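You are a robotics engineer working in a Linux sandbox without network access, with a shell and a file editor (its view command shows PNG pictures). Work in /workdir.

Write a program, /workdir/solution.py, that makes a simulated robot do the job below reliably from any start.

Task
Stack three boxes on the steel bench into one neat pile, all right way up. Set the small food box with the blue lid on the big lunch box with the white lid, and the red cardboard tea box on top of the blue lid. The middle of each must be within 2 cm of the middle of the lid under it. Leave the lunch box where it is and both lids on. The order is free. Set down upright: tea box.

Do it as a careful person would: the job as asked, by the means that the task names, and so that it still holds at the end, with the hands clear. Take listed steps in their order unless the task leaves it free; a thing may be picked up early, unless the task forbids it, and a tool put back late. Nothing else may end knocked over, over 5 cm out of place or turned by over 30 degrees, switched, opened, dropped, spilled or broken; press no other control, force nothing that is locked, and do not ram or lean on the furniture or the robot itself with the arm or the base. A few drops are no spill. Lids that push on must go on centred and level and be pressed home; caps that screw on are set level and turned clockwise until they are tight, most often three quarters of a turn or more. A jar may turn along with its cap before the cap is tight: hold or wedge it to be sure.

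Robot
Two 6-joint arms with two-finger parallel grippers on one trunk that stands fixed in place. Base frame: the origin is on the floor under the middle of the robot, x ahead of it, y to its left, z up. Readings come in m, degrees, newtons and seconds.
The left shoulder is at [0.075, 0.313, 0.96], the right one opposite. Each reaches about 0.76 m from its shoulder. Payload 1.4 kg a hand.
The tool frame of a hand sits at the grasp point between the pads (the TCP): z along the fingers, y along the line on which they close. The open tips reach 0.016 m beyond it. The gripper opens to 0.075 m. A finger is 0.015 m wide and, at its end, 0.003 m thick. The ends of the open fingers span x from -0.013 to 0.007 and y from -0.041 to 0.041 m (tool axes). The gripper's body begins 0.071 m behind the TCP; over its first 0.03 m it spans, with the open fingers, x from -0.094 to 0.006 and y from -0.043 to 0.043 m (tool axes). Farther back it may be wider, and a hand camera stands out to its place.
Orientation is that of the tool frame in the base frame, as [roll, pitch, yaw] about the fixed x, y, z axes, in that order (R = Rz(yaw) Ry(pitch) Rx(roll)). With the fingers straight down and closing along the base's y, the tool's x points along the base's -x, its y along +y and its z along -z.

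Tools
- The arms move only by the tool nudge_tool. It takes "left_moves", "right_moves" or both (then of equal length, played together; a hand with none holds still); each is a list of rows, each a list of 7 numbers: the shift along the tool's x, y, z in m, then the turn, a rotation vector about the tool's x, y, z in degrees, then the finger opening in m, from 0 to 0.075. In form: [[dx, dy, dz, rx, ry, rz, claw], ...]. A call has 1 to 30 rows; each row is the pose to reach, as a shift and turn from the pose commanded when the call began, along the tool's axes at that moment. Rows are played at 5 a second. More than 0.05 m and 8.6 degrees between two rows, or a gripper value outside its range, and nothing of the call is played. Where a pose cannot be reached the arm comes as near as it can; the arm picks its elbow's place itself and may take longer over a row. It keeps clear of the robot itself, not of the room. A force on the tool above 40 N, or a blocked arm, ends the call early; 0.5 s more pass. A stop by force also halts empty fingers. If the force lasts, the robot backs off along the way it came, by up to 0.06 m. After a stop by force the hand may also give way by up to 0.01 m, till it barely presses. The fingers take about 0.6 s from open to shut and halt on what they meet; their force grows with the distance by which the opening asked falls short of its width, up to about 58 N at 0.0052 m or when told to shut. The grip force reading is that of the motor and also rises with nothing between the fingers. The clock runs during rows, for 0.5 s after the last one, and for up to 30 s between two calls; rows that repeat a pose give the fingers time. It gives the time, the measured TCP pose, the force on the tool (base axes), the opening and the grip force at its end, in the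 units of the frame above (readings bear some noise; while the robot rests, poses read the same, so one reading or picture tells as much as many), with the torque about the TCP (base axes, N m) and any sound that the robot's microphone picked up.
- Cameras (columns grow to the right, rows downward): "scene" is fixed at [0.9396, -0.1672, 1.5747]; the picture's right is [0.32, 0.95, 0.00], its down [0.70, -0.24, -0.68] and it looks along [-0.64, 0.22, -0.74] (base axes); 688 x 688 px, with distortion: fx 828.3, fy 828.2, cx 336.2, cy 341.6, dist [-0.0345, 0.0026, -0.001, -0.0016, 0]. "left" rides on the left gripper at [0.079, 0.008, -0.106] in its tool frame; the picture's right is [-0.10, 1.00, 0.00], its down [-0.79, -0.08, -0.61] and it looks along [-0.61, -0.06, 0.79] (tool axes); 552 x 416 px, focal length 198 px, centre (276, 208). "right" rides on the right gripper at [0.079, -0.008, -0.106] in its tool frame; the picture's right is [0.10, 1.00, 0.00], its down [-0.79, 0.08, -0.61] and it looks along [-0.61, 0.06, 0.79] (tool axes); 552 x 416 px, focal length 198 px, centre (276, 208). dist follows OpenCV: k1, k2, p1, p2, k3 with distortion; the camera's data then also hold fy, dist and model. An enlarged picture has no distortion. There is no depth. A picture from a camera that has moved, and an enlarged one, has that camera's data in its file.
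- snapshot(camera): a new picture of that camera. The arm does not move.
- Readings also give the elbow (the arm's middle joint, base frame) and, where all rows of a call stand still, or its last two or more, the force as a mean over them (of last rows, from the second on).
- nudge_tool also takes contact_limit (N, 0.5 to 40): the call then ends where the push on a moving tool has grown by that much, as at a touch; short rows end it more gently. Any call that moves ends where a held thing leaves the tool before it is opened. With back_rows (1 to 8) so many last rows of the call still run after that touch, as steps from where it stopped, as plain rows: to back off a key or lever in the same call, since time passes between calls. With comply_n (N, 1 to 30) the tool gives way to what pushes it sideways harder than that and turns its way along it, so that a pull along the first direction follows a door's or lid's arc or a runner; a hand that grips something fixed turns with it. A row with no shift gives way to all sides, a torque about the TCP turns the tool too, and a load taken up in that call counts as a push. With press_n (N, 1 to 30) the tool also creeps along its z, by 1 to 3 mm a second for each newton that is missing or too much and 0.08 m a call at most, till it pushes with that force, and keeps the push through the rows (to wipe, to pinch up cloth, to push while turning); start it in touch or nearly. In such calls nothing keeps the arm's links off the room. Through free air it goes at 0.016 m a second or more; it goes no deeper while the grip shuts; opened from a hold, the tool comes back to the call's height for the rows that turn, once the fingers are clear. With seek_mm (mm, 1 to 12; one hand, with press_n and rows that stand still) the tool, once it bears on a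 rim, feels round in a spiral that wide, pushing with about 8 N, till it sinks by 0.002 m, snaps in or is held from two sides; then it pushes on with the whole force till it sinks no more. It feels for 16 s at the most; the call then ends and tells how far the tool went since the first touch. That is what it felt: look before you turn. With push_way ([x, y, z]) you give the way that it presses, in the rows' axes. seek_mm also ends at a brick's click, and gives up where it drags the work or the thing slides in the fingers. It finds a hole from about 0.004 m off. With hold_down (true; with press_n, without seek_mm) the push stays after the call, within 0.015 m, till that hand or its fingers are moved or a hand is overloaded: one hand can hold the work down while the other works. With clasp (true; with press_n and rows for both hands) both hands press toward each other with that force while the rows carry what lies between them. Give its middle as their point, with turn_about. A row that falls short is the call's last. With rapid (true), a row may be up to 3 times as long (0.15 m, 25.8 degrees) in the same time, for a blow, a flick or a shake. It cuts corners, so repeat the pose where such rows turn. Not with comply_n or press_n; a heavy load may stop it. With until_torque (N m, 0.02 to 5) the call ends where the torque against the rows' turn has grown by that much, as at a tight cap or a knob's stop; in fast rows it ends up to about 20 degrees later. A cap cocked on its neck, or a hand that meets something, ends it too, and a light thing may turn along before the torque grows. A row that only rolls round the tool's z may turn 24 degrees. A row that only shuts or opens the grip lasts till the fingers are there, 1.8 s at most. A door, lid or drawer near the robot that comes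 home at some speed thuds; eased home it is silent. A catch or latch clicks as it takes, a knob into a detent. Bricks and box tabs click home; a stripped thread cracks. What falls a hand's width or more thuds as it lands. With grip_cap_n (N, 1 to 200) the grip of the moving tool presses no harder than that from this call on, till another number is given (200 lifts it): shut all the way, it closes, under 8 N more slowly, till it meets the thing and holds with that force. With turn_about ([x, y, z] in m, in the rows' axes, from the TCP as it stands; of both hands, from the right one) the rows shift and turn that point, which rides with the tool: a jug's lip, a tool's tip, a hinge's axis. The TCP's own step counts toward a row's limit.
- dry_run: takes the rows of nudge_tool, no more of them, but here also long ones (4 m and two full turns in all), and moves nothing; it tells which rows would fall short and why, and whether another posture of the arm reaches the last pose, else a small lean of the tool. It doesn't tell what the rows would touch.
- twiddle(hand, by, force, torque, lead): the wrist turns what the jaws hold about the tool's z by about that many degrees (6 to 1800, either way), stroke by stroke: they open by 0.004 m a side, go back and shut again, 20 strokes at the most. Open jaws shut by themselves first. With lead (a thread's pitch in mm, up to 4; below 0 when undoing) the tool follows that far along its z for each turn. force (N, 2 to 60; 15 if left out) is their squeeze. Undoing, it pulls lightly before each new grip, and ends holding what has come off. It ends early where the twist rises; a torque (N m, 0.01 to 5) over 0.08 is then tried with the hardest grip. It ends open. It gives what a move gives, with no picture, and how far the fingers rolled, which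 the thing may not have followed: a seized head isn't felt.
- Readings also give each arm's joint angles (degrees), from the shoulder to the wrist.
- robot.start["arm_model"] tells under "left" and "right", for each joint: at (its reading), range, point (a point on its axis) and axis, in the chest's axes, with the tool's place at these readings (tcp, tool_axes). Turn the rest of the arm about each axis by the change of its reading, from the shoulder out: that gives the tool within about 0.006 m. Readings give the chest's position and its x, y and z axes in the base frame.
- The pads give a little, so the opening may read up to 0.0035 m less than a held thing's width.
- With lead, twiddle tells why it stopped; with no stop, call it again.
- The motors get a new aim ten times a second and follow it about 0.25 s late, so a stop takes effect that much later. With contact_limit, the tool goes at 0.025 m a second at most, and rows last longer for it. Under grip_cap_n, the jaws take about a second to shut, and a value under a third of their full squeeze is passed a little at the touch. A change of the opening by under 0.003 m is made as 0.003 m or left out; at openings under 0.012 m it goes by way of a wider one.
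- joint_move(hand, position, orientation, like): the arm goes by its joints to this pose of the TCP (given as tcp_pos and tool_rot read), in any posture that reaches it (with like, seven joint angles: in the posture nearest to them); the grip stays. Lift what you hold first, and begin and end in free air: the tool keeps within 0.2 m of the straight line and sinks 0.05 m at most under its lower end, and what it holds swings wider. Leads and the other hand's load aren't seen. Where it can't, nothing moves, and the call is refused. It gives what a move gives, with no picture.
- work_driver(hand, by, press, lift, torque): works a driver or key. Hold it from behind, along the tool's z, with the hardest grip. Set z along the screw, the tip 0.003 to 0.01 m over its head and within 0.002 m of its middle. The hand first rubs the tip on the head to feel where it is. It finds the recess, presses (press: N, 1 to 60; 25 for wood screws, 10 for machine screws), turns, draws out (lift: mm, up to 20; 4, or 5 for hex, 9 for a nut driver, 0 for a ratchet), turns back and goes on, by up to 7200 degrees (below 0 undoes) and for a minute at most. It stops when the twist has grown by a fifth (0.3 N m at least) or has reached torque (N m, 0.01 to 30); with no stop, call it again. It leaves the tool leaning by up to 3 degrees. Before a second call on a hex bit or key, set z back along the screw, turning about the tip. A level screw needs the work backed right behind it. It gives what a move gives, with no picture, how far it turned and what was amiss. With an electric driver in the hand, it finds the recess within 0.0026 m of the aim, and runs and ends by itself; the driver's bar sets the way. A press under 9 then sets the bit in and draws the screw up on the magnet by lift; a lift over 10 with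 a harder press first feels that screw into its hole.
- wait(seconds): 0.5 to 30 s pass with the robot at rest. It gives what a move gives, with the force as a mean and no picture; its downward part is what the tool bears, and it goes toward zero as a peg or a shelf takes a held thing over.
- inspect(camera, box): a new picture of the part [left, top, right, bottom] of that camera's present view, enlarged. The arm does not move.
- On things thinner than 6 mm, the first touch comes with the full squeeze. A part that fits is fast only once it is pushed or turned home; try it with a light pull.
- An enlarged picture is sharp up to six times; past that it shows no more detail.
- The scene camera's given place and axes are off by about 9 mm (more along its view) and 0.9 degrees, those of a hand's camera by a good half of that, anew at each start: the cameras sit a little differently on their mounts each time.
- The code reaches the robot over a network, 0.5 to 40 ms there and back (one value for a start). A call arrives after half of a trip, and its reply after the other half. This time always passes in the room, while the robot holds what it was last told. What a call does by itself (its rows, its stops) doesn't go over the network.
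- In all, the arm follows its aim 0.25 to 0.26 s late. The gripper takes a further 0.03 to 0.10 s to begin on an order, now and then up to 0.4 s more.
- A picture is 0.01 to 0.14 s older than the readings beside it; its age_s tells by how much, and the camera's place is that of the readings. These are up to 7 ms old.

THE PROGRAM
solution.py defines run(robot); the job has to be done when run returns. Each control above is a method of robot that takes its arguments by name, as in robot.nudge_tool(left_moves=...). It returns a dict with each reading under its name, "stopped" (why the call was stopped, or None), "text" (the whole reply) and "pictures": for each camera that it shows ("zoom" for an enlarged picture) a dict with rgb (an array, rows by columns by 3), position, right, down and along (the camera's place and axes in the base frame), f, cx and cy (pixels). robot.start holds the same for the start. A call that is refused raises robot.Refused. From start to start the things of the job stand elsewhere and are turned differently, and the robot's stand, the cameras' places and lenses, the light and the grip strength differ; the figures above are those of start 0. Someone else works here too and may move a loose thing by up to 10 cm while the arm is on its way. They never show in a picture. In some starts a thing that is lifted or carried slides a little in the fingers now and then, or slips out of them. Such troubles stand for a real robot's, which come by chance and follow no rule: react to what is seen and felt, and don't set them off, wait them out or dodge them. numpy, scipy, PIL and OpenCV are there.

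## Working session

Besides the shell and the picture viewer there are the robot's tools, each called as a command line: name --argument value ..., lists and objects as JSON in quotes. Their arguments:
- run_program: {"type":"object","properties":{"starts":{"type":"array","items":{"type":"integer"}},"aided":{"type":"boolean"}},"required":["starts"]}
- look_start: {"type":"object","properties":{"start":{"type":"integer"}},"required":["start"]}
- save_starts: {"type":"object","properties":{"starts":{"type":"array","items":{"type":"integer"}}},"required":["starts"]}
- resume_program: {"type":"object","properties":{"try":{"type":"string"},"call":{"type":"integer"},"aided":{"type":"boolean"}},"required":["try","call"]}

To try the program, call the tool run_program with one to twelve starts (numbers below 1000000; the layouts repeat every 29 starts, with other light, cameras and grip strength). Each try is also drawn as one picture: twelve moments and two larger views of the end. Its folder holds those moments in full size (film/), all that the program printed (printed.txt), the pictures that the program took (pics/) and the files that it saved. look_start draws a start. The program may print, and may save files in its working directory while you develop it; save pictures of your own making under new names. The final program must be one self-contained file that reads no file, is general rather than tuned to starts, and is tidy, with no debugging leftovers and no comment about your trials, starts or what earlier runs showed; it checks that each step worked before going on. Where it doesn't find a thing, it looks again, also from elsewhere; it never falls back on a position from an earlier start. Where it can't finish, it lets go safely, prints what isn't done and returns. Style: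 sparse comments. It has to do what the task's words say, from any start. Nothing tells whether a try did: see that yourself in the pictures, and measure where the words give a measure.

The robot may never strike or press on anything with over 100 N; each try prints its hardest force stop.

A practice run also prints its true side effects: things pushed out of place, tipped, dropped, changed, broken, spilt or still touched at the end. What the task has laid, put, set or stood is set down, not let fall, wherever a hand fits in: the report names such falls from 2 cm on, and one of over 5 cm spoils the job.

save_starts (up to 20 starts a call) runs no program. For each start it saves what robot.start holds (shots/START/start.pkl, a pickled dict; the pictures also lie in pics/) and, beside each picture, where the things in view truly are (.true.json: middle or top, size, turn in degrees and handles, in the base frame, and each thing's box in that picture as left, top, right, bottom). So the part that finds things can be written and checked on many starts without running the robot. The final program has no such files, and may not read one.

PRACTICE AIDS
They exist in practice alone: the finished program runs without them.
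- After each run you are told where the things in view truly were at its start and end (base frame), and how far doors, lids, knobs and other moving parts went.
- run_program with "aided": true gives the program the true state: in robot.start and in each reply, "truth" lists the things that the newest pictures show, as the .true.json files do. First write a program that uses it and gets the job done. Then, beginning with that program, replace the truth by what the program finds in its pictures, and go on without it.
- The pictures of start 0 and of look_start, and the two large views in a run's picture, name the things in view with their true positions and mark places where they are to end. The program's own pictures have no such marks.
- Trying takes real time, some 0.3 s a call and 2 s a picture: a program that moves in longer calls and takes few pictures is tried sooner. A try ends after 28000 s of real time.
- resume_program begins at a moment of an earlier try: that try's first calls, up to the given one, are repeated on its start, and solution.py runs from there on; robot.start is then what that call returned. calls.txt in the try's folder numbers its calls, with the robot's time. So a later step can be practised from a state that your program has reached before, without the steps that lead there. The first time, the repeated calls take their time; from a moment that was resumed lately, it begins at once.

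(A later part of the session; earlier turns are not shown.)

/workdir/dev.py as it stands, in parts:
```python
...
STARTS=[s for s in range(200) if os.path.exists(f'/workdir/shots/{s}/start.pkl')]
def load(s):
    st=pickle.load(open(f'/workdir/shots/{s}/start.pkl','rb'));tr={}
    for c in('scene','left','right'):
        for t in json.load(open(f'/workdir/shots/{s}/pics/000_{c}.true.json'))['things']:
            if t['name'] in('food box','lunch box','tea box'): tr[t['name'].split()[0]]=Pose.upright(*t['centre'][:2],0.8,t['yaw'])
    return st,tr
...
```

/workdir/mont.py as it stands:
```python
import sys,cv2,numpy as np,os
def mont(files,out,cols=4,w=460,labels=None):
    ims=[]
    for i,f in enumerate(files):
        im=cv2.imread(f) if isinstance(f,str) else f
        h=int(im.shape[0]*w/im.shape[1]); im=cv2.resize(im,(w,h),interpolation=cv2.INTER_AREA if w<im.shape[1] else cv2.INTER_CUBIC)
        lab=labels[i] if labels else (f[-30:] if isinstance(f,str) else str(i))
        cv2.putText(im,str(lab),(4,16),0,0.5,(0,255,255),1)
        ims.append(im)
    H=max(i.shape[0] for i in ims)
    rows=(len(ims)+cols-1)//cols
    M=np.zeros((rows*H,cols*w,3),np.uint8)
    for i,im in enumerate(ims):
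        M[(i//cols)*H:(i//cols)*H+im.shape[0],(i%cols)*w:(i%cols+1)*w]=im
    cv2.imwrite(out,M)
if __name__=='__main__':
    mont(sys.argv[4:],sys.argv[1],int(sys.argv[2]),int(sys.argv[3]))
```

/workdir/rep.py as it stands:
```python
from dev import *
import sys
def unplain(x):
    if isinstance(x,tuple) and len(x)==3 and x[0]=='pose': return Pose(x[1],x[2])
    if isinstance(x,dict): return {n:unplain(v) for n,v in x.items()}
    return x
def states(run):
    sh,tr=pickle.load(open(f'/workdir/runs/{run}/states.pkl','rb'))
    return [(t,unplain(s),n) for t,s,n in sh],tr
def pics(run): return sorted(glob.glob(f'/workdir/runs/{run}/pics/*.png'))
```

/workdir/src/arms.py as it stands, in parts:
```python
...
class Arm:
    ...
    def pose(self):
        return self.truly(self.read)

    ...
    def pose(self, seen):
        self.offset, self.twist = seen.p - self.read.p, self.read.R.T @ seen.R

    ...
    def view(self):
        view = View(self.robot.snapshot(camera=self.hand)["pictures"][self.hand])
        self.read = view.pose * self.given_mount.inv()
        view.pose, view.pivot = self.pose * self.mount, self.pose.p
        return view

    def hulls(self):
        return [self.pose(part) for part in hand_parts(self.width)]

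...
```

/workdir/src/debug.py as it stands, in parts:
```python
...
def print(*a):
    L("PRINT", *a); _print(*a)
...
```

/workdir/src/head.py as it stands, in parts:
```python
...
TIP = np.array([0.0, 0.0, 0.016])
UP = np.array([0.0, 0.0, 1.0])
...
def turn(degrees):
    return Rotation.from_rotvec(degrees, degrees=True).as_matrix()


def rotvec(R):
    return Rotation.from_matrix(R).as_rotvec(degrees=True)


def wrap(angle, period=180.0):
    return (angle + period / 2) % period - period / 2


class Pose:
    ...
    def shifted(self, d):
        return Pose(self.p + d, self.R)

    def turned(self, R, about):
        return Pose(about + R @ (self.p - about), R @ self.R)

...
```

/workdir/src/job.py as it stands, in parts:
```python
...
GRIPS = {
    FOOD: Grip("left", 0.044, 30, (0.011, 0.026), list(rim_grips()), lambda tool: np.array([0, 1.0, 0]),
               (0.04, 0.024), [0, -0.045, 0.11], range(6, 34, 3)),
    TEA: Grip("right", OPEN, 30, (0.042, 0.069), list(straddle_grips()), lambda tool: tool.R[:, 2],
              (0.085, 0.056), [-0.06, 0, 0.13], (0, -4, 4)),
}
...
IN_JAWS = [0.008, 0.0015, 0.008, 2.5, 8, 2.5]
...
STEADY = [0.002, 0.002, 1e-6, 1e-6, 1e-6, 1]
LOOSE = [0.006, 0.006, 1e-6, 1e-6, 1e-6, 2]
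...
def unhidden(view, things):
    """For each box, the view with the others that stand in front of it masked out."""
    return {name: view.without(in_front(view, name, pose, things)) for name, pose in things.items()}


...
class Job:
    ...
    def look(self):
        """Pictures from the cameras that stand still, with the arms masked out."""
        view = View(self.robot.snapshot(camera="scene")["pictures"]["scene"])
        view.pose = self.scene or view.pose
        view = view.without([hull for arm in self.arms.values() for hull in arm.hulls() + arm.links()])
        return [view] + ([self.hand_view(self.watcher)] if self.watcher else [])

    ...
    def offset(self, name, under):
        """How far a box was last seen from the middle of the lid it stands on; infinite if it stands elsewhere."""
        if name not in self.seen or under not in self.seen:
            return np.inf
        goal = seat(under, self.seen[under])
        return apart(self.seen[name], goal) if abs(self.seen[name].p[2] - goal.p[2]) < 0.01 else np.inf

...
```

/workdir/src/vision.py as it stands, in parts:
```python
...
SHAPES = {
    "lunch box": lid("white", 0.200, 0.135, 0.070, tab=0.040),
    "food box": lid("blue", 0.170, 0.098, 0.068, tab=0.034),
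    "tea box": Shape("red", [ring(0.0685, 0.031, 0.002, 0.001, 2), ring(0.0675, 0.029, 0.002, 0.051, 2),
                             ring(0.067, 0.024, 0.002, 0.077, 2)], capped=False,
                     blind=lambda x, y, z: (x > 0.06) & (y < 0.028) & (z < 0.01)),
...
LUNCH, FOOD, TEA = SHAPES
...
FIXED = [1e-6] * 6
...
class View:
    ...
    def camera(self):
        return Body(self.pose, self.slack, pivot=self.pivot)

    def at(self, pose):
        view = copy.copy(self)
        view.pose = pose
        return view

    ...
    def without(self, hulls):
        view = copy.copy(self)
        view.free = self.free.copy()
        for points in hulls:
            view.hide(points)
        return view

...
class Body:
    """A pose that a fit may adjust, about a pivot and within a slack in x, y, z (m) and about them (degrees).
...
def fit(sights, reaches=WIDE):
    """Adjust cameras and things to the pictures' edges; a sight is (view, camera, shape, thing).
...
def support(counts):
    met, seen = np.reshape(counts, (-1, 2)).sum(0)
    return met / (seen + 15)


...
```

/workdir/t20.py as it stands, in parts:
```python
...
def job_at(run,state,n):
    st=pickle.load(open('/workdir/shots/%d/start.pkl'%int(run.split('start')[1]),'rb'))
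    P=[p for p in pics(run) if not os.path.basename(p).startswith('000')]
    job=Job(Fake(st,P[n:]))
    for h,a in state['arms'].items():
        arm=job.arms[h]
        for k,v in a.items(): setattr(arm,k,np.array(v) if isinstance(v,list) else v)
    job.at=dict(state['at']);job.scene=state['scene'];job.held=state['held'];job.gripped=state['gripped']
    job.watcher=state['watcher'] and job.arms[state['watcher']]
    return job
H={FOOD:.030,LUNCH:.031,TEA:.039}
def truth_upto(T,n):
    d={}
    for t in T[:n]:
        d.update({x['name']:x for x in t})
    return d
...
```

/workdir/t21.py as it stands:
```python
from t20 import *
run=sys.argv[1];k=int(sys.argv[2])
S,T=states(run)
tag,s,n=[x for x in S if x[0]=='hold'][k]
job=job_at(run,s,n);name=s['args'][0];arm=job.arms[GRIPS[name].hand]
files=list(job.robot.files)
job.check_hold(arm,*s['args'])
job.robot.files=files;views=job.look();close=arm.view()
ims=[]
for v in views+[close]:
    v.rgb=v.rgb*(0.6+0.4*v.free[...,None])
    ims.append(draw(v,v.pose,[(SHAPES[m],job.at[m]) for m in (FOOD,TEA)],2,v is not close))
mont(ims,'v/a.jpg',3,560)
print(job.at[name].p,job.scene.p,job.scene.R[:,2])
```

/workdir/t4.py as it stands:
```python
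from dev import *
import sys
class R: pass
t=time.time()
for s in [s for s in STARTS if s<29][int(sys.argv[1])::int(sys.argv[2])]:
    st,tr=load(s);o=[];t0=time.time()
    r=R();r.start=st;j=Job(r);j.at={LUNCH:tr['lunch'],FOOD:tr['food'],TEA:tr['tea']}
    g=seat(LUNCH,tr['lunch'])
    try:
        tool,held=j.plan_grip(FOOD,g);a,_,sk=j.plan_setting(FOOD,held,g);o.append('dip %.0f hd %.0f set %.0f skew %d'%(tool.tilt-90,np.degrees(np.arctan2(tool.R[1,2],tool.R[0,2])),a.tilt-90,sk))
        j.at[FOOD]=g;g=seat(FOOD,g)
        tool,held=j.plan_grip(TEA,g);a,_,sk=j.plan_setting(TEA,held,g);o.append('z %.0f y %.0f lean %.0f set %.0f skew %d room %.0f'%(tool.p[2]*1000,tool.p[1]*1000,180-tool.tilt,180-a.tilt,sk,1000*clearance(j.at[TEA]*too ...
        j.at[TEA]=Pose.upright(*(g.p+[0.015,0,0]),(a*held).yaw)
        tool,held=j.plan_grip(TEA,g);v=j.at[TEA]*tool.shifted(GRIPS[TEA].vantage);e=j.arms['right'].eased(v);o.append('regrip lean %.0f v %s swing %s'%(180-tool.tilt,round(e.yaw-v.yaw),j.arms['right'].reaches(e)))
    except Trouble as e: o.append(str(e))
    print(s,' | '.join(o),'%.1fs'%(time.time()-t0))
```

View /workdir/v/a.jpg

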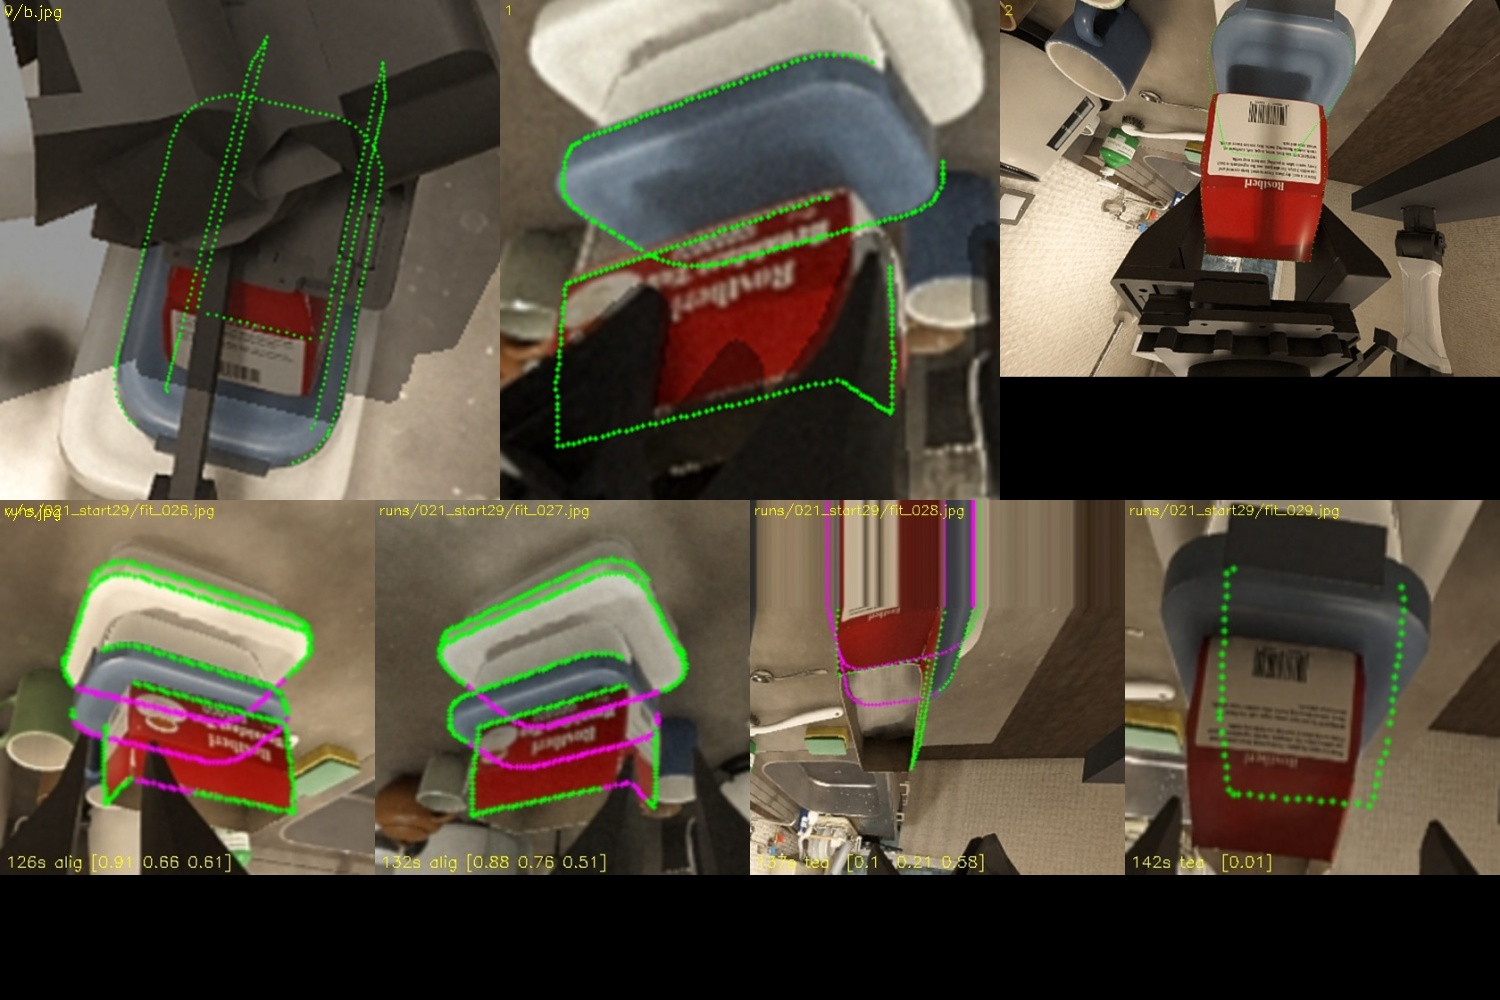

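```bash
cd /workdir; cat t18.py; python t18.py 2>&1 | tail -32 | cut -c1-200; head -c 1200 kin.py; python - <<'EOF'
import pickle
st=pickle.load(open('/workdir/shots/0/start.pkl','rb'));print(st['arm_model']['right'])
EOF
```

```text
from dev import *
class R: pass
r=R(); r.start=load(4)[0]
job=Job(r)
for lean,z in [(44,0.04),(50,0.04),(54,0.04),(58,0.045),(62,0.05),(68,0.056)]:
    tool=pointing([-0.026,0,z],0,lean); out=[]
    for x in (0.44,0.49,0.54):
        for y in (-0.06,-0.01,0.04):
            try:
                t,_,sk=job.plan_setting(TEA,tool.inv(),Pose.upright(x,y,0.934,90),0.04); out.append("%2d/%2.0f"%(abs(wrap((t*tool.inv()).yaw-90)).round(),(t*tool.inv()).tilt))
            except Trouble: out.append(" -- ")
        out.append('|')
    print(lean,*out, "clear %.3f"%clearance(Pose.upright(.45,-.2,.8,0)*tool,OPEN,{}))
44  0/ 0  0/ 0  0/ 0 |  0/ 0  0/ 0  5/ 0 | 15/ 0 20/ 0 25/ 0 | clear 0.024
50  0/ 0  0/ 0  0/ 0 |  0/ 0  0/ 0  0/ 0 | 10/ 0 10/ 0 15/ 0 | clear 0.025
54  0/ 0  0/ 0  0/ 0 |  0/ 0  0/ 0  0/ 0 |  5/ 0  5/ 0 10/ 0 | clear 0.018
58  0/ 0  0/ 0  0/ 0 |  0/ 0  0/ 0  0/ 0 |  5/ 0  5/ 0  5/ 0 | clear 0.013
62  0/ 0  0/ 0  0/ 0 |  0/ 0  0/ 0  0/ 0 |  5/ 0  5/ 0  5/ 0 | clear 0.008
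68  0/ 0  0/ 0  0/ 0 |  0/ 0  0/ 0  0/ 0 |  0/ 0  0/ 0  0/ 0 | clear 0.000
import numpy as np
from scipy.spatial.transform import Rotation as Rot
from base import *
def turn(a,t):
    K=np.array([[0,-a[2],a[1]],[a[2],0,-a[0]],[-a[1],a[0],0]])
    return np.eye(3)+np.sin(t)*K+(1-np.cos(t))*K@K
class Model:
    J=[0,1,3,4,5,6]
    def __init__(s,start,hand):
        m=start['arm_model'][hand];J=s.J
        cp=np.array(start['chest position']);cR=np.array(start['chest axes']).T
        s.at=np.array(m['at'])[J];ax=np.array(m['axis'])[J]@cR.T;s.ax=ax/np.linalg.norm(ax,axis=1)[:,None];s.pt=np.array(m['point'])[J]@cR.T+cp;s.rg=np.array(m['range'])[J]
        s.p0=cR@m['tcp']+cp;s.R0=Rot.from_matrix(cR@np.array(m['tool_axes']).T).as_matrix()
    def fk(s,q):
        R=np.eye(3);t=np.zeros(3);P=[];A=[]
        for a,pt,d in zip(s.ax,s.pt,np.radians(q-s.at)):
            P.append(R@pt+t);A.append(R@a);r=turn(a,d)
            t=R@(pt-r@pt)+t;R=R@r
        return R@s.p0+t,R@s.R0,np.array(P),np.array(A)
    def jac(s,q):
        p,R,P,A=s.fk(q);return np.vstack([np.cross(A,p-P).T,A.T])
    def ik(s,p,R,q0=None):
        q=np.array(s.at if q0 is None else q0,float)
        for i in range(60):
            pp,RR,P,A=s.fk(q)
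            e=np.r_[p-pp,0.2*Rot.from_matrix(R{'at': [40.08, 9.48, 0.0, 82.78, 88.28, 90.48, 39.8], 'range': [[-148.0, 173.0], [-88.0, 118.0], [0.0, 0.0], [2.0, 175.0], [-88.0, 88.0], [2.0, 178.0], [-118.0, 118.0]], 'point': [[0.06, -0.3, -0.0409], [0.0753, -0.2871, 0.0], [0.0753, -0.2871, 0.0], [0.1086, -0.2591, 0.2604], [0.2977, -0.0999, 0.3107], [0.3274, -0.075, 0.2363], [0.2971, -0.1008, 0.2014]], 'axis': [[0.0, 0.0, 1.0], [-0.6439, 0.7651, 0.0], [0.0, 0.0, 0.0], [-0.6439, 0.7651, 0.0], [-0.6439, 0.7651, 0.0], [-0.7651, -0.6439, 0.0095], [-0.0019, -0.0125, -0.9999]], 'slides': [False, False, False, False, False, False, False], 'tcp': [0.2528, -0.1027, 0.0705], 'tool_axes': [[-1.0, -0.005, 0.002], [-0.005, 0.9999, -0.0125], [-0.0019, -0.0125, -0.9999]]}
```

```bash
cd /workdir; export OMP_NUM_THREADS=1 OPENBLAS_NUM_THREADS=1; sed -i "s|int(run.split('start')\[1\]),'rb'))|(int(run.split('start')[1])%29 if int(run.split('start')[1])>39 else int(run.split('start')[1])) ,'rb')) if not os.path.exists(f'/workdir/runs/{run}/start.pkl') else pickle.load(open(f'/workdir/runs/{run}/start.pkl','rb'))|" t20.py; grep -n "start.pkl" t20.py | cut -c1-120
cat > t24.py <<'EOF'
from t20 import *
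run=sys.argv[1];k=int(sys.argv[2])
S,T=states(run)
tag,s,n=[x for x in S if x[0]=='hold'][k]
self=job=job_at(run,s,n);name,under=s['args'];arm=job.arms[GRIPS[name].hand]
views, close = self.look(), arm.view()
shape, self.at[name] = SHAPES[name], arm.pose * self.held
jaws = close.without(arm.hulls()[-2 if name == TEA else 0:])
around_it = {n: view for n, view in unhidden(close.without(arm.hulls()), self.at).items() if n != name}
t=truth_upto(T,n+3);print(t[name]['yaw']-t[under]['yaw'],t[name]['tilt'])
rng=np.random.default_rng(0);R=[]
for i in range(60):
    d=rng.normal(size=6)*[.008,.008,.004,3,3,3]*(i>0)
    g=arm.pose.turned(turn(d[3:]),arm.pose.p).shifted(d[:3])
    hand = Body(g, [0.012, 0.012, 0.008, 4,4,4], likeliest=arm.pose.shifted(-UP * arm.offset[2] / 2))
    box = Body(self.held, IN_JAWS, hand, TIP / 2, self.gripped)
    eye = Body(arm.mount, FIXED, hand)
    sights = [(jaws, eye, shape, box)] + [(view, view.camera(), shape, box) for view in views]
    counts = fit(sights + [(view, eye, SHAPES[n], Body(self.at[n], STEADY if n == under else LOOSE)) for n, view in around_it.items()])
    e=((box.pose(UP*H[name])-job.at[under](UP*H[under]))-np.subtract(t[name]['centre'],t[under]['centre']))*1000
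    R.append((support(counts),i,np.round([support(c) for c in counts],2),np.round(e),round(wrap(box.pose.yaw-job.at[under].yaw),1),round(box.pose.tilt,1),np.round(rotvec(hand.pose.R@arm.pose.R.T),1)))
R.sort(key=lambda r:-r[0])
for r in R[:8]+[r for r in R if r[1]==0]: print('%.3f'%r[0],*r[1:])
EOF
python t24.py 021_start29 2; python t24.py 021_start137 3
```

```text
11:    st=pickle.load(open('/workdir/shots/%d/start.pkl'%(int(run.split('start')[1])%29 if int(run.split('start')[1])>39
0.0 8
0.798 34 [0.73 0.81 0.41 0.82 0.68] [-1.  3. -1.] -0.4 10.1 [ 0.1  0.5 -0.1]
0.797 47 [0.73 0.8  0.41 0.82 0.68] [-0.  3. -1.] -0.4 10.0 [ 0.1  0.5 -0.1]
0.796 11 [0.73 0.81 0.41 0.82 0.68] [-1.  3. -1.] -0.4 10.1 [ 0.1  0.5 -0.1]
0.796 55 [0.72 0.8  0.41 0.82 0.68] [-1.  3. -2.] -0.4 10.8 [ 0.1  0.5 -0.3]
0.796 8 [0.73 0.81 0.4  0.82 0.68] [-0.  3. -1.] -0.4 10.0 [ 0.1  0.5 -0.1]
0.796 43 [0.72 0.82 0.43 0.8  0.68] [-0.  2. -0.] -0.4 9.7 [ 0.2  0.5 -0.1]
0.795 15 [0.73 0.8  0.4  0.82 0.68] [-1.  3. -1.] -0.4 10.3 [ 0.1  0.5 -0.1]
0.795 57 [0.7  0.82 0.44 0.8  0.68] [-0.  2. -0.] -0.4 9.7 [ 0.2  0.5 -0.1]
0.791 0 [0.72 0.81 0.4  0.81 0.68] [-0.  2. -0.] -0.4 9.7 [ 0.2  0.5 -0.1]
2.0 8
0.781 48 [0.71 0.   0.53 0.79 0.68] [10. -5. -6.] 1.3 9.2 [-0.2  0.   0.1]
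0.778 5 [0.71 0.   0.53 0.79 0.69] [10. -5. -6.] 1.3 9.2 [-0.2  0.   0.1]
0.777 44 [0.71 0.   0.53 0.78 0.68] [10. -5. -6.] 1.3 9.2 [-0.2  0.   0.1]
0.777 19 [0.71 0.   0.53 0.78 0.68] [10. -5. -6.] 1.3 9.2 [-0.2  0.   0.1]
0.777 34 [0.71 0.   0.53 0.78 0.68] [10. -5. -6.] 1.3 9.2 [-0.2  0.   0.1]
0.776 33 [0.7  0.   0.53 0.79 0.68] [10. -5. -6.] 1.3 9.2 [-0.2  0.   0.1]
0.776 53 [0.7  0.   0.53 0.78 0.68] [10. -5. -6.] 1.3 9.2 [-0.2  0.   0.1]
0.776 49 [0.71 0.   0.53 0.78 0.68] [10. -5. -6.] 1.4 9.2 [-0.2  0.   0.1]
0.774 0 [0.71 0.   0.53 0.78 0.68] [10. -5. -6.] 1.4 9.2 [-0.2  0.   0.1]
```

```bash
cd /workdir; export OMP_NUM_THREADS=1 OPENBLAS_NUM_THREADS=1; python t24.py 021_start29 -1; sed -i 's/for m in (FOOD,TEA)\]/for m in ((FOOD,TEA) if name==TEA else (FOOD,LUNCH))]/' t21.py; python t21.py 021_start137 3; head -8 runs/021_start137/log.txt | cut -c1-200; grep "survey\|watch" runs/021_start137/log.txt | head -3 | cut -c1-300
```

```text
179.0 7
0.611 45 [0.78 0.   0.42 0.38 0.26] [ 13. -11.   9.] -2.6 2.2 [-3.1 -1.  -2. ]
0.610 52 [0.78 0.   0.4  0.42 0.27] [ 12. -15.  10.] -2.5 2.2 [-1.9 -1.8 -2.1]
0.608 11 [0.78 0.   0.42 0.38 0.26] [ 13. -11.   9.] -2.6 2.2 [-3. -1. -2.]
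0.605 42 [0.78 0.   0.4  0.38 0.27] [ 12. -15.  10.] -2.5 2.1 [-1.8 -1.8 -2. ]
0.605 12 [0.78 0.   0.4  0.38 0.27] [ 12. -15.  10.] -2.4 2.1 [-1.8 -1.8 -2. ]
0.603 57 [0.78 0.   0.4  0.38 0.26] [ 12. -15.  10.] -2.5 2.2 [-1.8 -1.8 -2. ]
0.602 28 [0.78 0.   0.42 0.37 0.26] [ 13. -11.   9.] -2.5 2.2 [-3.2 -1.1 -2. ]
0.600 53 [0.75 0.   0.37 0.4  0.38] [ 3. -8. -0.] -2.2 6.5 [-1.6 -4.7 -1.9]
0.590 0 [0.75 0.   0.37 0.36 0.36] [ 4. -9. -1.] -2.2 5.8 [-1.6 -3.9 -1.9]
[ 0.4738 -0.0193  0.892 ] [ 0.0867 -0.3454  1.6678] [ 0.3421  0.4888 -0.8025]
   7.0 calibrate right [ 2.9 -0.9  1.6] [0.5 0.7]
  11.2 calibrate left [-3.8  0.8  1.5] [0.63 0.7 ]
  12.9     search lunch box q 0.87 [ 0.487 -0.008  0.8  ] y90.3 t0.0
  12.9     search food box q 0.89 [0.476 0.224 0.8  ] y90.2 t0.0
  12.9     search tea box q 0.47 [ 0.493 -0.16   0.8  ] y-179.7 t0.0
  18.6     track lunch box q 0.24 [ 0.489 -0.012  0.8  ] y90.6 t0.0
  18.6     search lunch box q 0.38 [ 0.475 -0.105  0.8  ] y91.8 t0.0
  18.6     track food box q 0.83 [0.477 0.219 0.8  ] y90.4 t0.0
  18.6 watch right True err [-13. -23.   7.] [-1.4  1.5  1.2]
  18.6 survey lunc [ 0.479 -0.023  0.8  ] y88.8 t0.0 | food [0.477 0.218 0.8  ] y90.5 t0.0 | tea  [ 0.494 -0.162  0.8  ] y-179.3 t0.0 offsets inf inf RELERR [ 8. 12. -0.] tilt 0/0 RELERR [ 3. -1. -0.] tilt 0/0
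  18.6 watch right True err [-13. -23.   7.] [-1.4  1.5  1.2]
```

View /workdir/v/a.jpg

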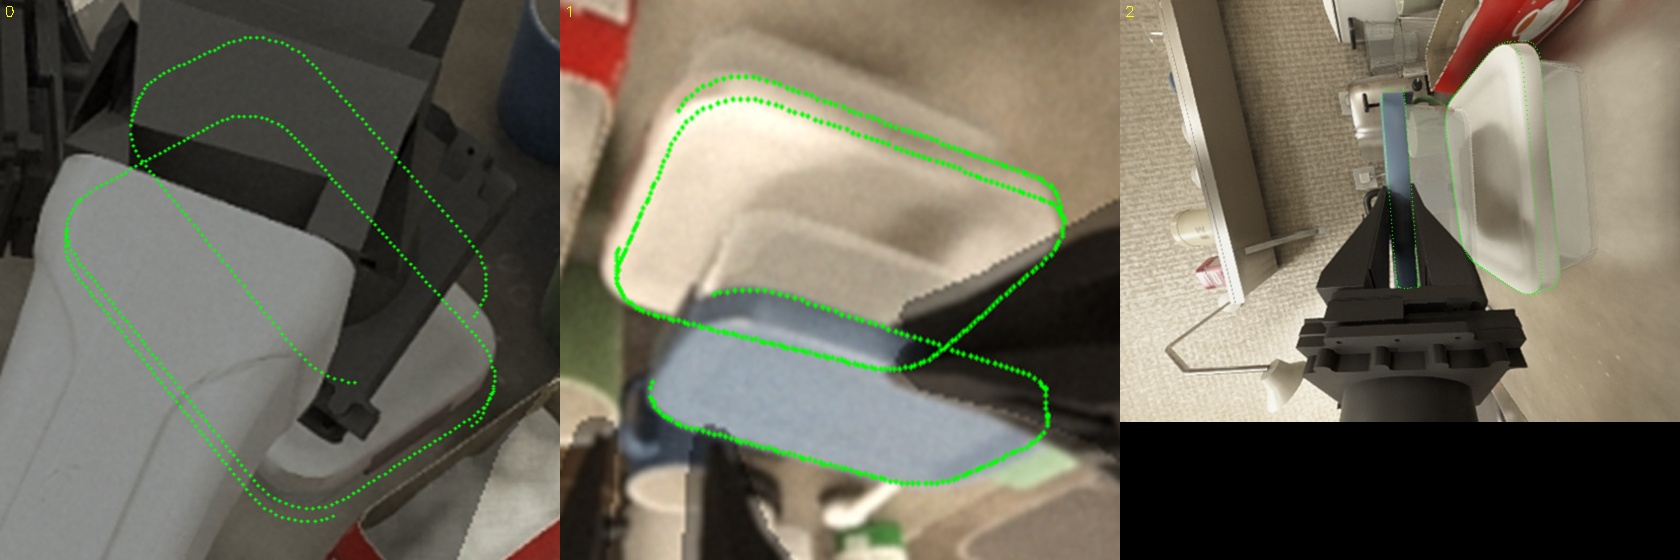

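```bash
cd /workdir; export OMP_NUM_THREADS=1; cat > t25.py <<'EOF'
from dev import *
o=[]
for s in STARTS:
    st,tr=load(s);d=np.array(st['pictures']['scene']['position'])-tr['lunch'].p
    o.append((round(np.degrees(np.arctan2(d[1],d[0]))),round(np.degrees(np.arctan2(d[2],np.hypot(*d[:2])))),s))
print(' '.join('%d/%d(%d)'%x for x in sorted(o)))
EOF
python t25.py; for d in runs/01[789]_* runs/02*_*; do echo -n "${d#runs/} "; grep "held food" $d/log.txt | tail -1 | sed 's/.*q \[\([^]]*\)\].*RELERR \(\[[^]]*\]\).*/F \1 \2/; s/  */ /g' | tr '\n' ' ';  grep "held tea" $d/log.txt | tail -1 | sed 's/.*q \[\([^]]*\)\].*RELERR \(\[[^]]*\]\).*/T \1 \2/; s/  */ /g'; done | sed 's/\. / /g; s/0\./\./g; s/_start/ /' | cut -c1-110
```

```text
-120/56(9) -102/50(3) -102/54(6) -92/67(29) -87/52(16) -54/52(28) -43/60(37) -33/58(11) -19/58(0) -9/63(27) 19/66(5) 25/62(18) 55/60(34) 66/51(33) 73/44(21) 74/45(19) 74/53(31) 75/42(32) 76/52(12) 76/61(17) 78/42(39) 79/59(8) 82/49(30) 83/43(15) 85/37(38) 85/52(7) 87/47(2) 87/50(1) 89/50(20) 90/56(4) 92/46(13) 92/50(24) 94/36(36) 98/51(23) 101/49(10) 103/47(35) 103/48(25) 107/50(14)
017 0 F .75 .49 .73 .86 .61 [-1 -0 -1.] T .79 .61 .34 .41 .68 [ 0 -2 3.]
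017 10 F .73 .82 .55 .79 0 [-1 -2 -3.] T .8 .58 .56 0 .61 [-1 -2 4.]
017 11 F .7 .64 .61 .83 .5 [-1 0 -2.] T .78 .6 .26 0 .62 [-0 -2 3.]
017 4 F .75 .77 .63 .9 0 [ 1 1 -1.] T .8 .43 .4 .39 .28 [0 1 3.]
017 8 F .74 .84 .65 .75 .18 [-1 0 -2.] T .8 .51 .4 0 .49 [ 1 -3 3.]
017 9 F .74 .79 .55 .74 0 [-1 0 -2.] T .79 .28 .43 0 .66 [-1 -2 5.]
018 12 F .75 .67 .56 .83 0 [-0 -5 -4.] T .77 .61 .38 0 .09 [ 1 -3 9.]
018 13 F .73 .8 .65 .87 .47 [-0 0 -1.] T .79 .48 .43 0 .62 [-0 -2 4.]
018 14 F .71 .75 .76 .75 .52 [ 0 -0 -1.] T .79 .44 .38 0 .59 [-1 -2 3.]
018 15 F .73 .82 .56 .83 .53 [ 0 -0 -2.] T .72 .58 .39 0 .61 [-2 1 4.]
018 16 F .74 .61 .71 .78 .29 [ 0 1 -2.] T .76 0 .53 .24 .6 [-0 -5 1.]
018 17 F .64 .8 .8 .7 0 [-2 -2 -.] T .8 .47 .42 0 .38 [ 0 -1 4.]
018 18 F .77 .74 .71 .84 .57 [-0 -1 -2.] T .79 .69 .41 .06 .62 [-0 -3 3.]
018 9 F .75 .77 .56 .7 0 [-1 1 -2.] T .79 .3 .33 0 .59 [-2 -2 5.]
019 12 F .74 .81 .6 .86 0 [-1 -1 -2.] T .71 .35 .5 0 .42 [-2 -3 5.]
019 14 F .7 .74 .75 .74 .51 [ 0 -1 -2.] T .78 .53 .34 0 .67 [-1 -2 3.]
019 19 F .75 .82 .7 .77 .52 [-1 1 -.] T .59 .56 .3 .69 .58 [-0 -1 4.]
019 20 F .65 .8 .61 .89 0 [ 1 -2 -3.] T .66 .52 .25 .11 .57 [ 1 -3 6.]
019 21 F .58 .61 .62 .31 .6 [-1 -2 -2.] 019_start8 F .75 .82 .65 .76 0 [ 0 -0 -2.] T .73 .51 .35 .54 .48 [ 0 -
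020 21 F .79 .69 .63 .85 .72 [-1 -1 -2.] 020_start23 F .73 .82 .75 .92 0 [-0 1 -1.] T .58 .53 .29 .16 .56 [-1 
020 25 F .73 .84 .67 .72 0 [-1 -1 -2.] T .75 .42 .53 0 .6 [-1 0 4.]
020 27 F .75 .52 .78 .75 0 [-1 1 -2.] T .72 .62 .5 0 .52 [ 1 -1 3.]
020 28 F .74 .58 .72 .82 0 [-3 0 1.] T .73 .42 .45 0 .4 [ 1 -6 3.]
020 29 F .74 .8 .43 .81 .66 [-0 2 -1.] T .61 0 .36 .33 .33 [ 6 -10 -2.]
020 30 F .72 .82 .73 .78 0 [ 0 1 -1.] T .66 .62 .4 .3 .67 [ 1 -1 3.]
020 31 F .69 .82 .68 .72 0 [-0 -0 -2.] T .65 .53 .39 .17 .63 [-1 0 5.]
021 1003 F .74 .86 .81 .72 0 [-0 -2 -3.] T .7 0 .67 0 .4 [-5 2 6.]
021 137 F .71 0 .53 .78 .68 [ 9 -4 -5.] T .79 .34 .45 .62 .43 [-2 -4 4.]
021 21 F .68 .64 .59 .34 .71 [-1 -2 -2.] T .63 .55 .42 0 .37 [ 0 -2 3.]
021 250 F .73 .36 .63 .81 .47 [-2 -2 .] T .61 .55 .43 0 .37 [ 0 -1 4.]
021 29 F .73 .81 .4 .8 .68 [-1 3 -1.] T .61 0 .39 .4 .33 [ 6 -12 -3.]
021 4571 F .74 .83 .75 .85 .54 [-1 -0 -2.] T .66 .57 .47 .45 .55 [-1 -0 4.]
```

```bash
cd /workdir; export OMP_NUM_THREADS=1; cat > t26.py <<'EOF'
from t20 import *
ims=[];lab=[]
for run in sys.argv[2:]:
    S,T=states(run)
    tag,s,n=[x for x in S if x[0]=='hold' and x[1]['args'][0].startswith(sys.argv[1])][-1]
    job=job_at(run,s,n);v=job.look()[1]
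    ims.append((v.rgb*(0.6+0.4*v.free[...,None]))[::-1,::-1,::-1].astype(np.uint8).copy());lab.append(run+' lean %.0f'%(180-job.watcher.pose.tilt))
mont(ims,'v/a.jpg',3,500,lab)
EOF
python t26.py tea 021_start29 021_start1003 021_start250 020_start23 019_start20 017_start11
```

```text
(no output)
```

View /workdir/v/a.jpg

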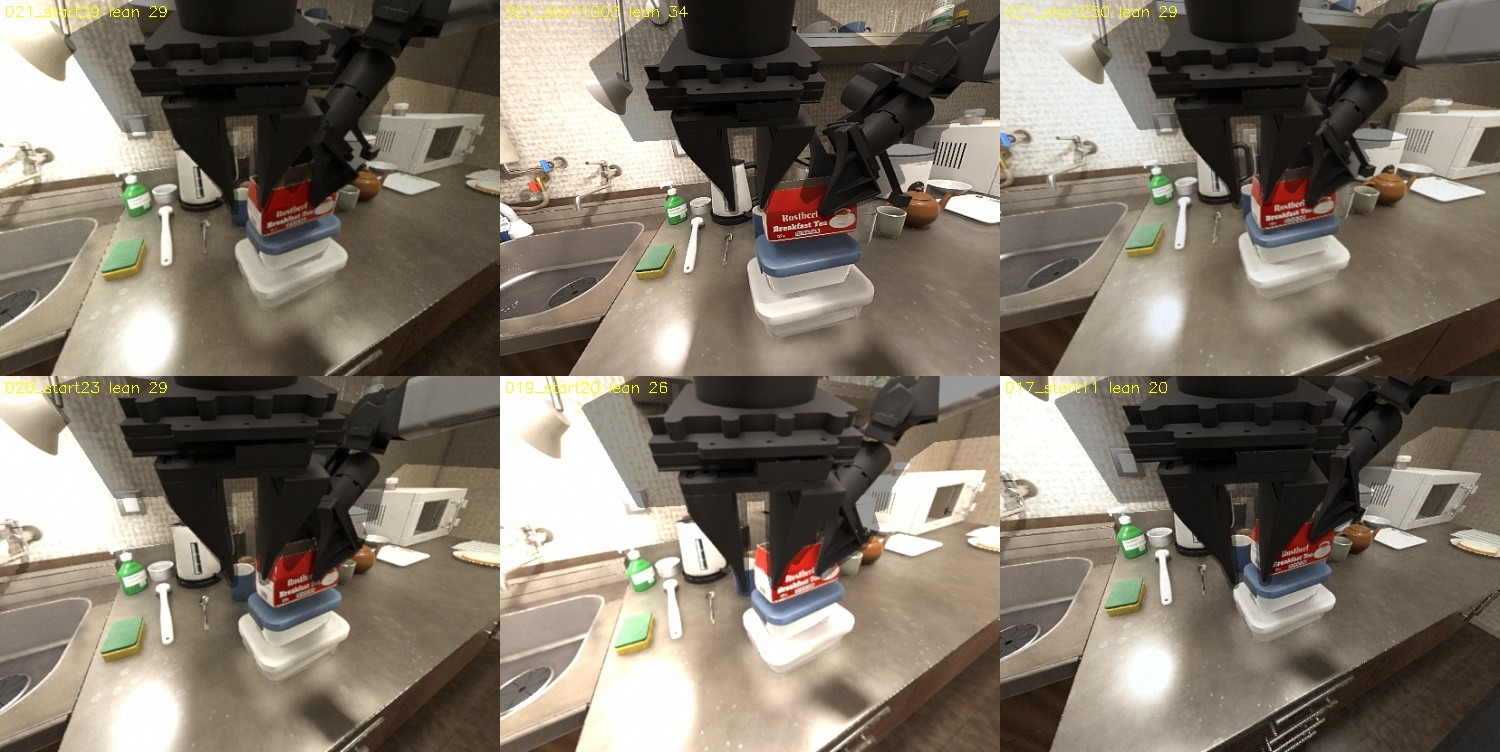

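```bash
cd /workdir; export OMP_NUM_THREADS=1; python t26.py food 021_start29 021_start1003 021_start250 020_start23 019_start20 020_start28
```

```text
(no output)
```

View /workdir/v/a.jpg

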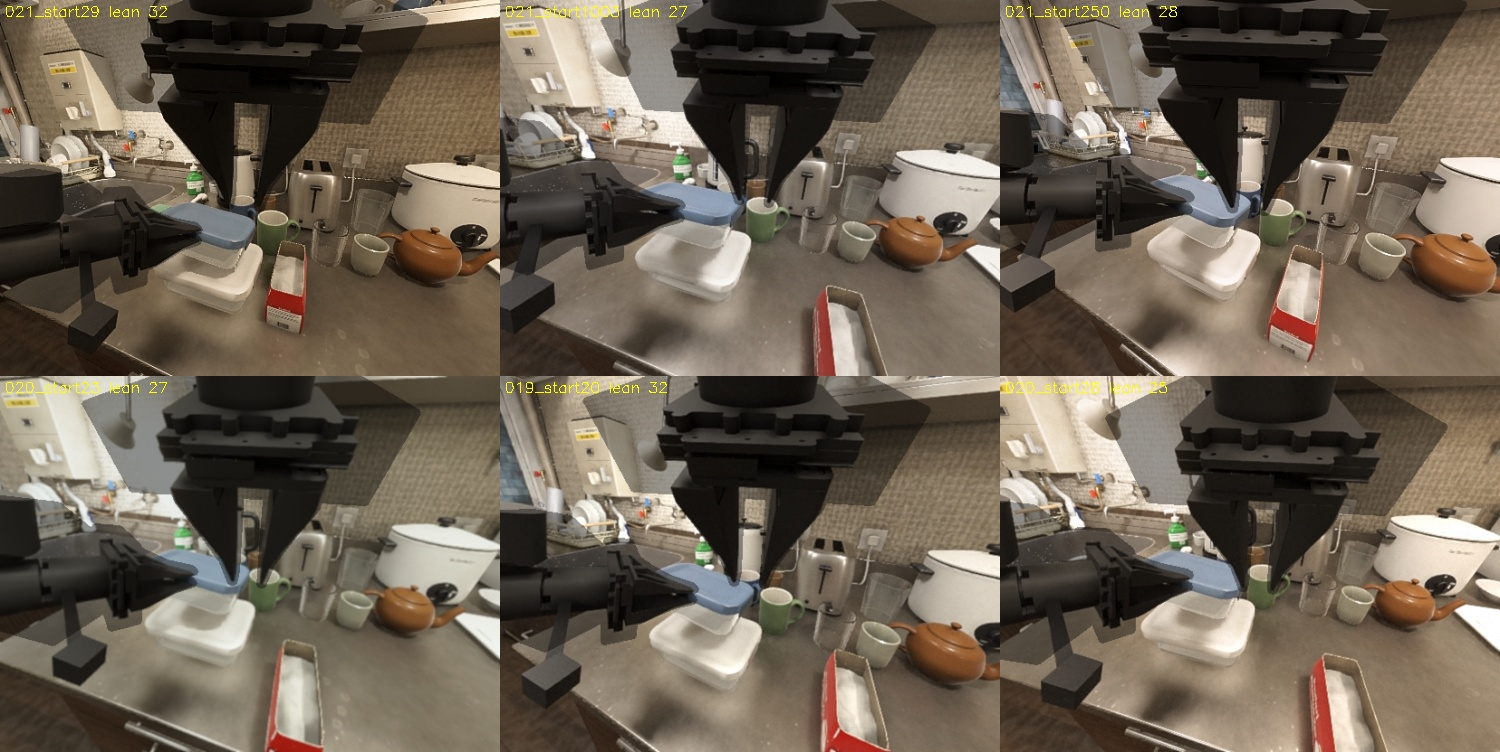

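```bash
cd /workdir; export OMP_NUM_THREADS=1; f=""; for r in 021_start21 021_start1003 021_start4571 021_start29; do for w in tea food; do n=$(grep "locate $w" runs/$r/log.txt | head -1 | sed 's/.*#\([0-9]*\).*/\1/'); f="$f runs/$r/fit_$(printf %03d $n).jpg"; done; done; python mont.py v/a.jpg 4 330 $f; grep -A3 "plan tea" runs/021_start29/log.txt | tail -4 | cut -c1-150; python t4.py 0 3
```

```text
 132.3 plan tea box dip 40 heading 0
 136.6   go r 1 calls [ 0.485 -0.098  1.101] miss [-3. -1.  3.] lag [-2.  1.  8.] w 0.0746 F [8.5, 2.2, 3.9]
 136.6     track tea box q 0.53 [ 0.483 -0.021  0.934] y88.2 t0.0
 136.6     track tea box q 0.41 [ 0.451 -0.04   0.934] y86.4 t0.0
0 dip 12 hd 52 set 6 skew 6 | z 40 y -3 lean 58 set 58 skew 0 room 3 | regrip lean 50 v -18 swing True 0.5s
3 dip 12 hd 52 set 6 skew 6 | z 40 y 0 lean 50 set 50 skew 0 room 25 | regrip lean 50 v -18 swing True 0.1s
6 dip 12 hd 52 set 6 skew 6 | z 40 y 0 lean 50 set 50 skew 0 room 25 | regrip lean 50 v -18 swing True 0.1s
9 dip 12 hd 60 set 6 skew 6 | z 40 y 0 lean 50 set 50 skew 0 room 25 | regrip lean 50 v -18 swing True 0.1s
12 dip 12 hd 60 set 6 skew 6 | z 40 y 0 lean 58 set 58 skew 5 room 8 | regrip lean 58 v -18 swing True 0.5s
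15 dip 12 hd 60 set 6 skew 6 | z 40 y 0 lean 50 set 50 skew 0 room 25 | regrip lean 50 v -18 swing True 0.1s
18 dip 12 hd 60 set 6 skew 6 | z 40 y 0 lean 50 set 50 skew 0 room 25 | regrip lean 50 v -18 swing True 0.1s
21 dip 12 hd 52 set 6 skew 6 | z 40 y -3 lean 58 set 58 skew 0 room 1 | regrip lean 50 v -18 swing True 0.8s
25 dip 12 hd 60 set 6 skew 6 | z 40 y 0 lean 50 set 50 skew 0 room 25 | regrip lean 50 v -18 swing True 0.1s
```

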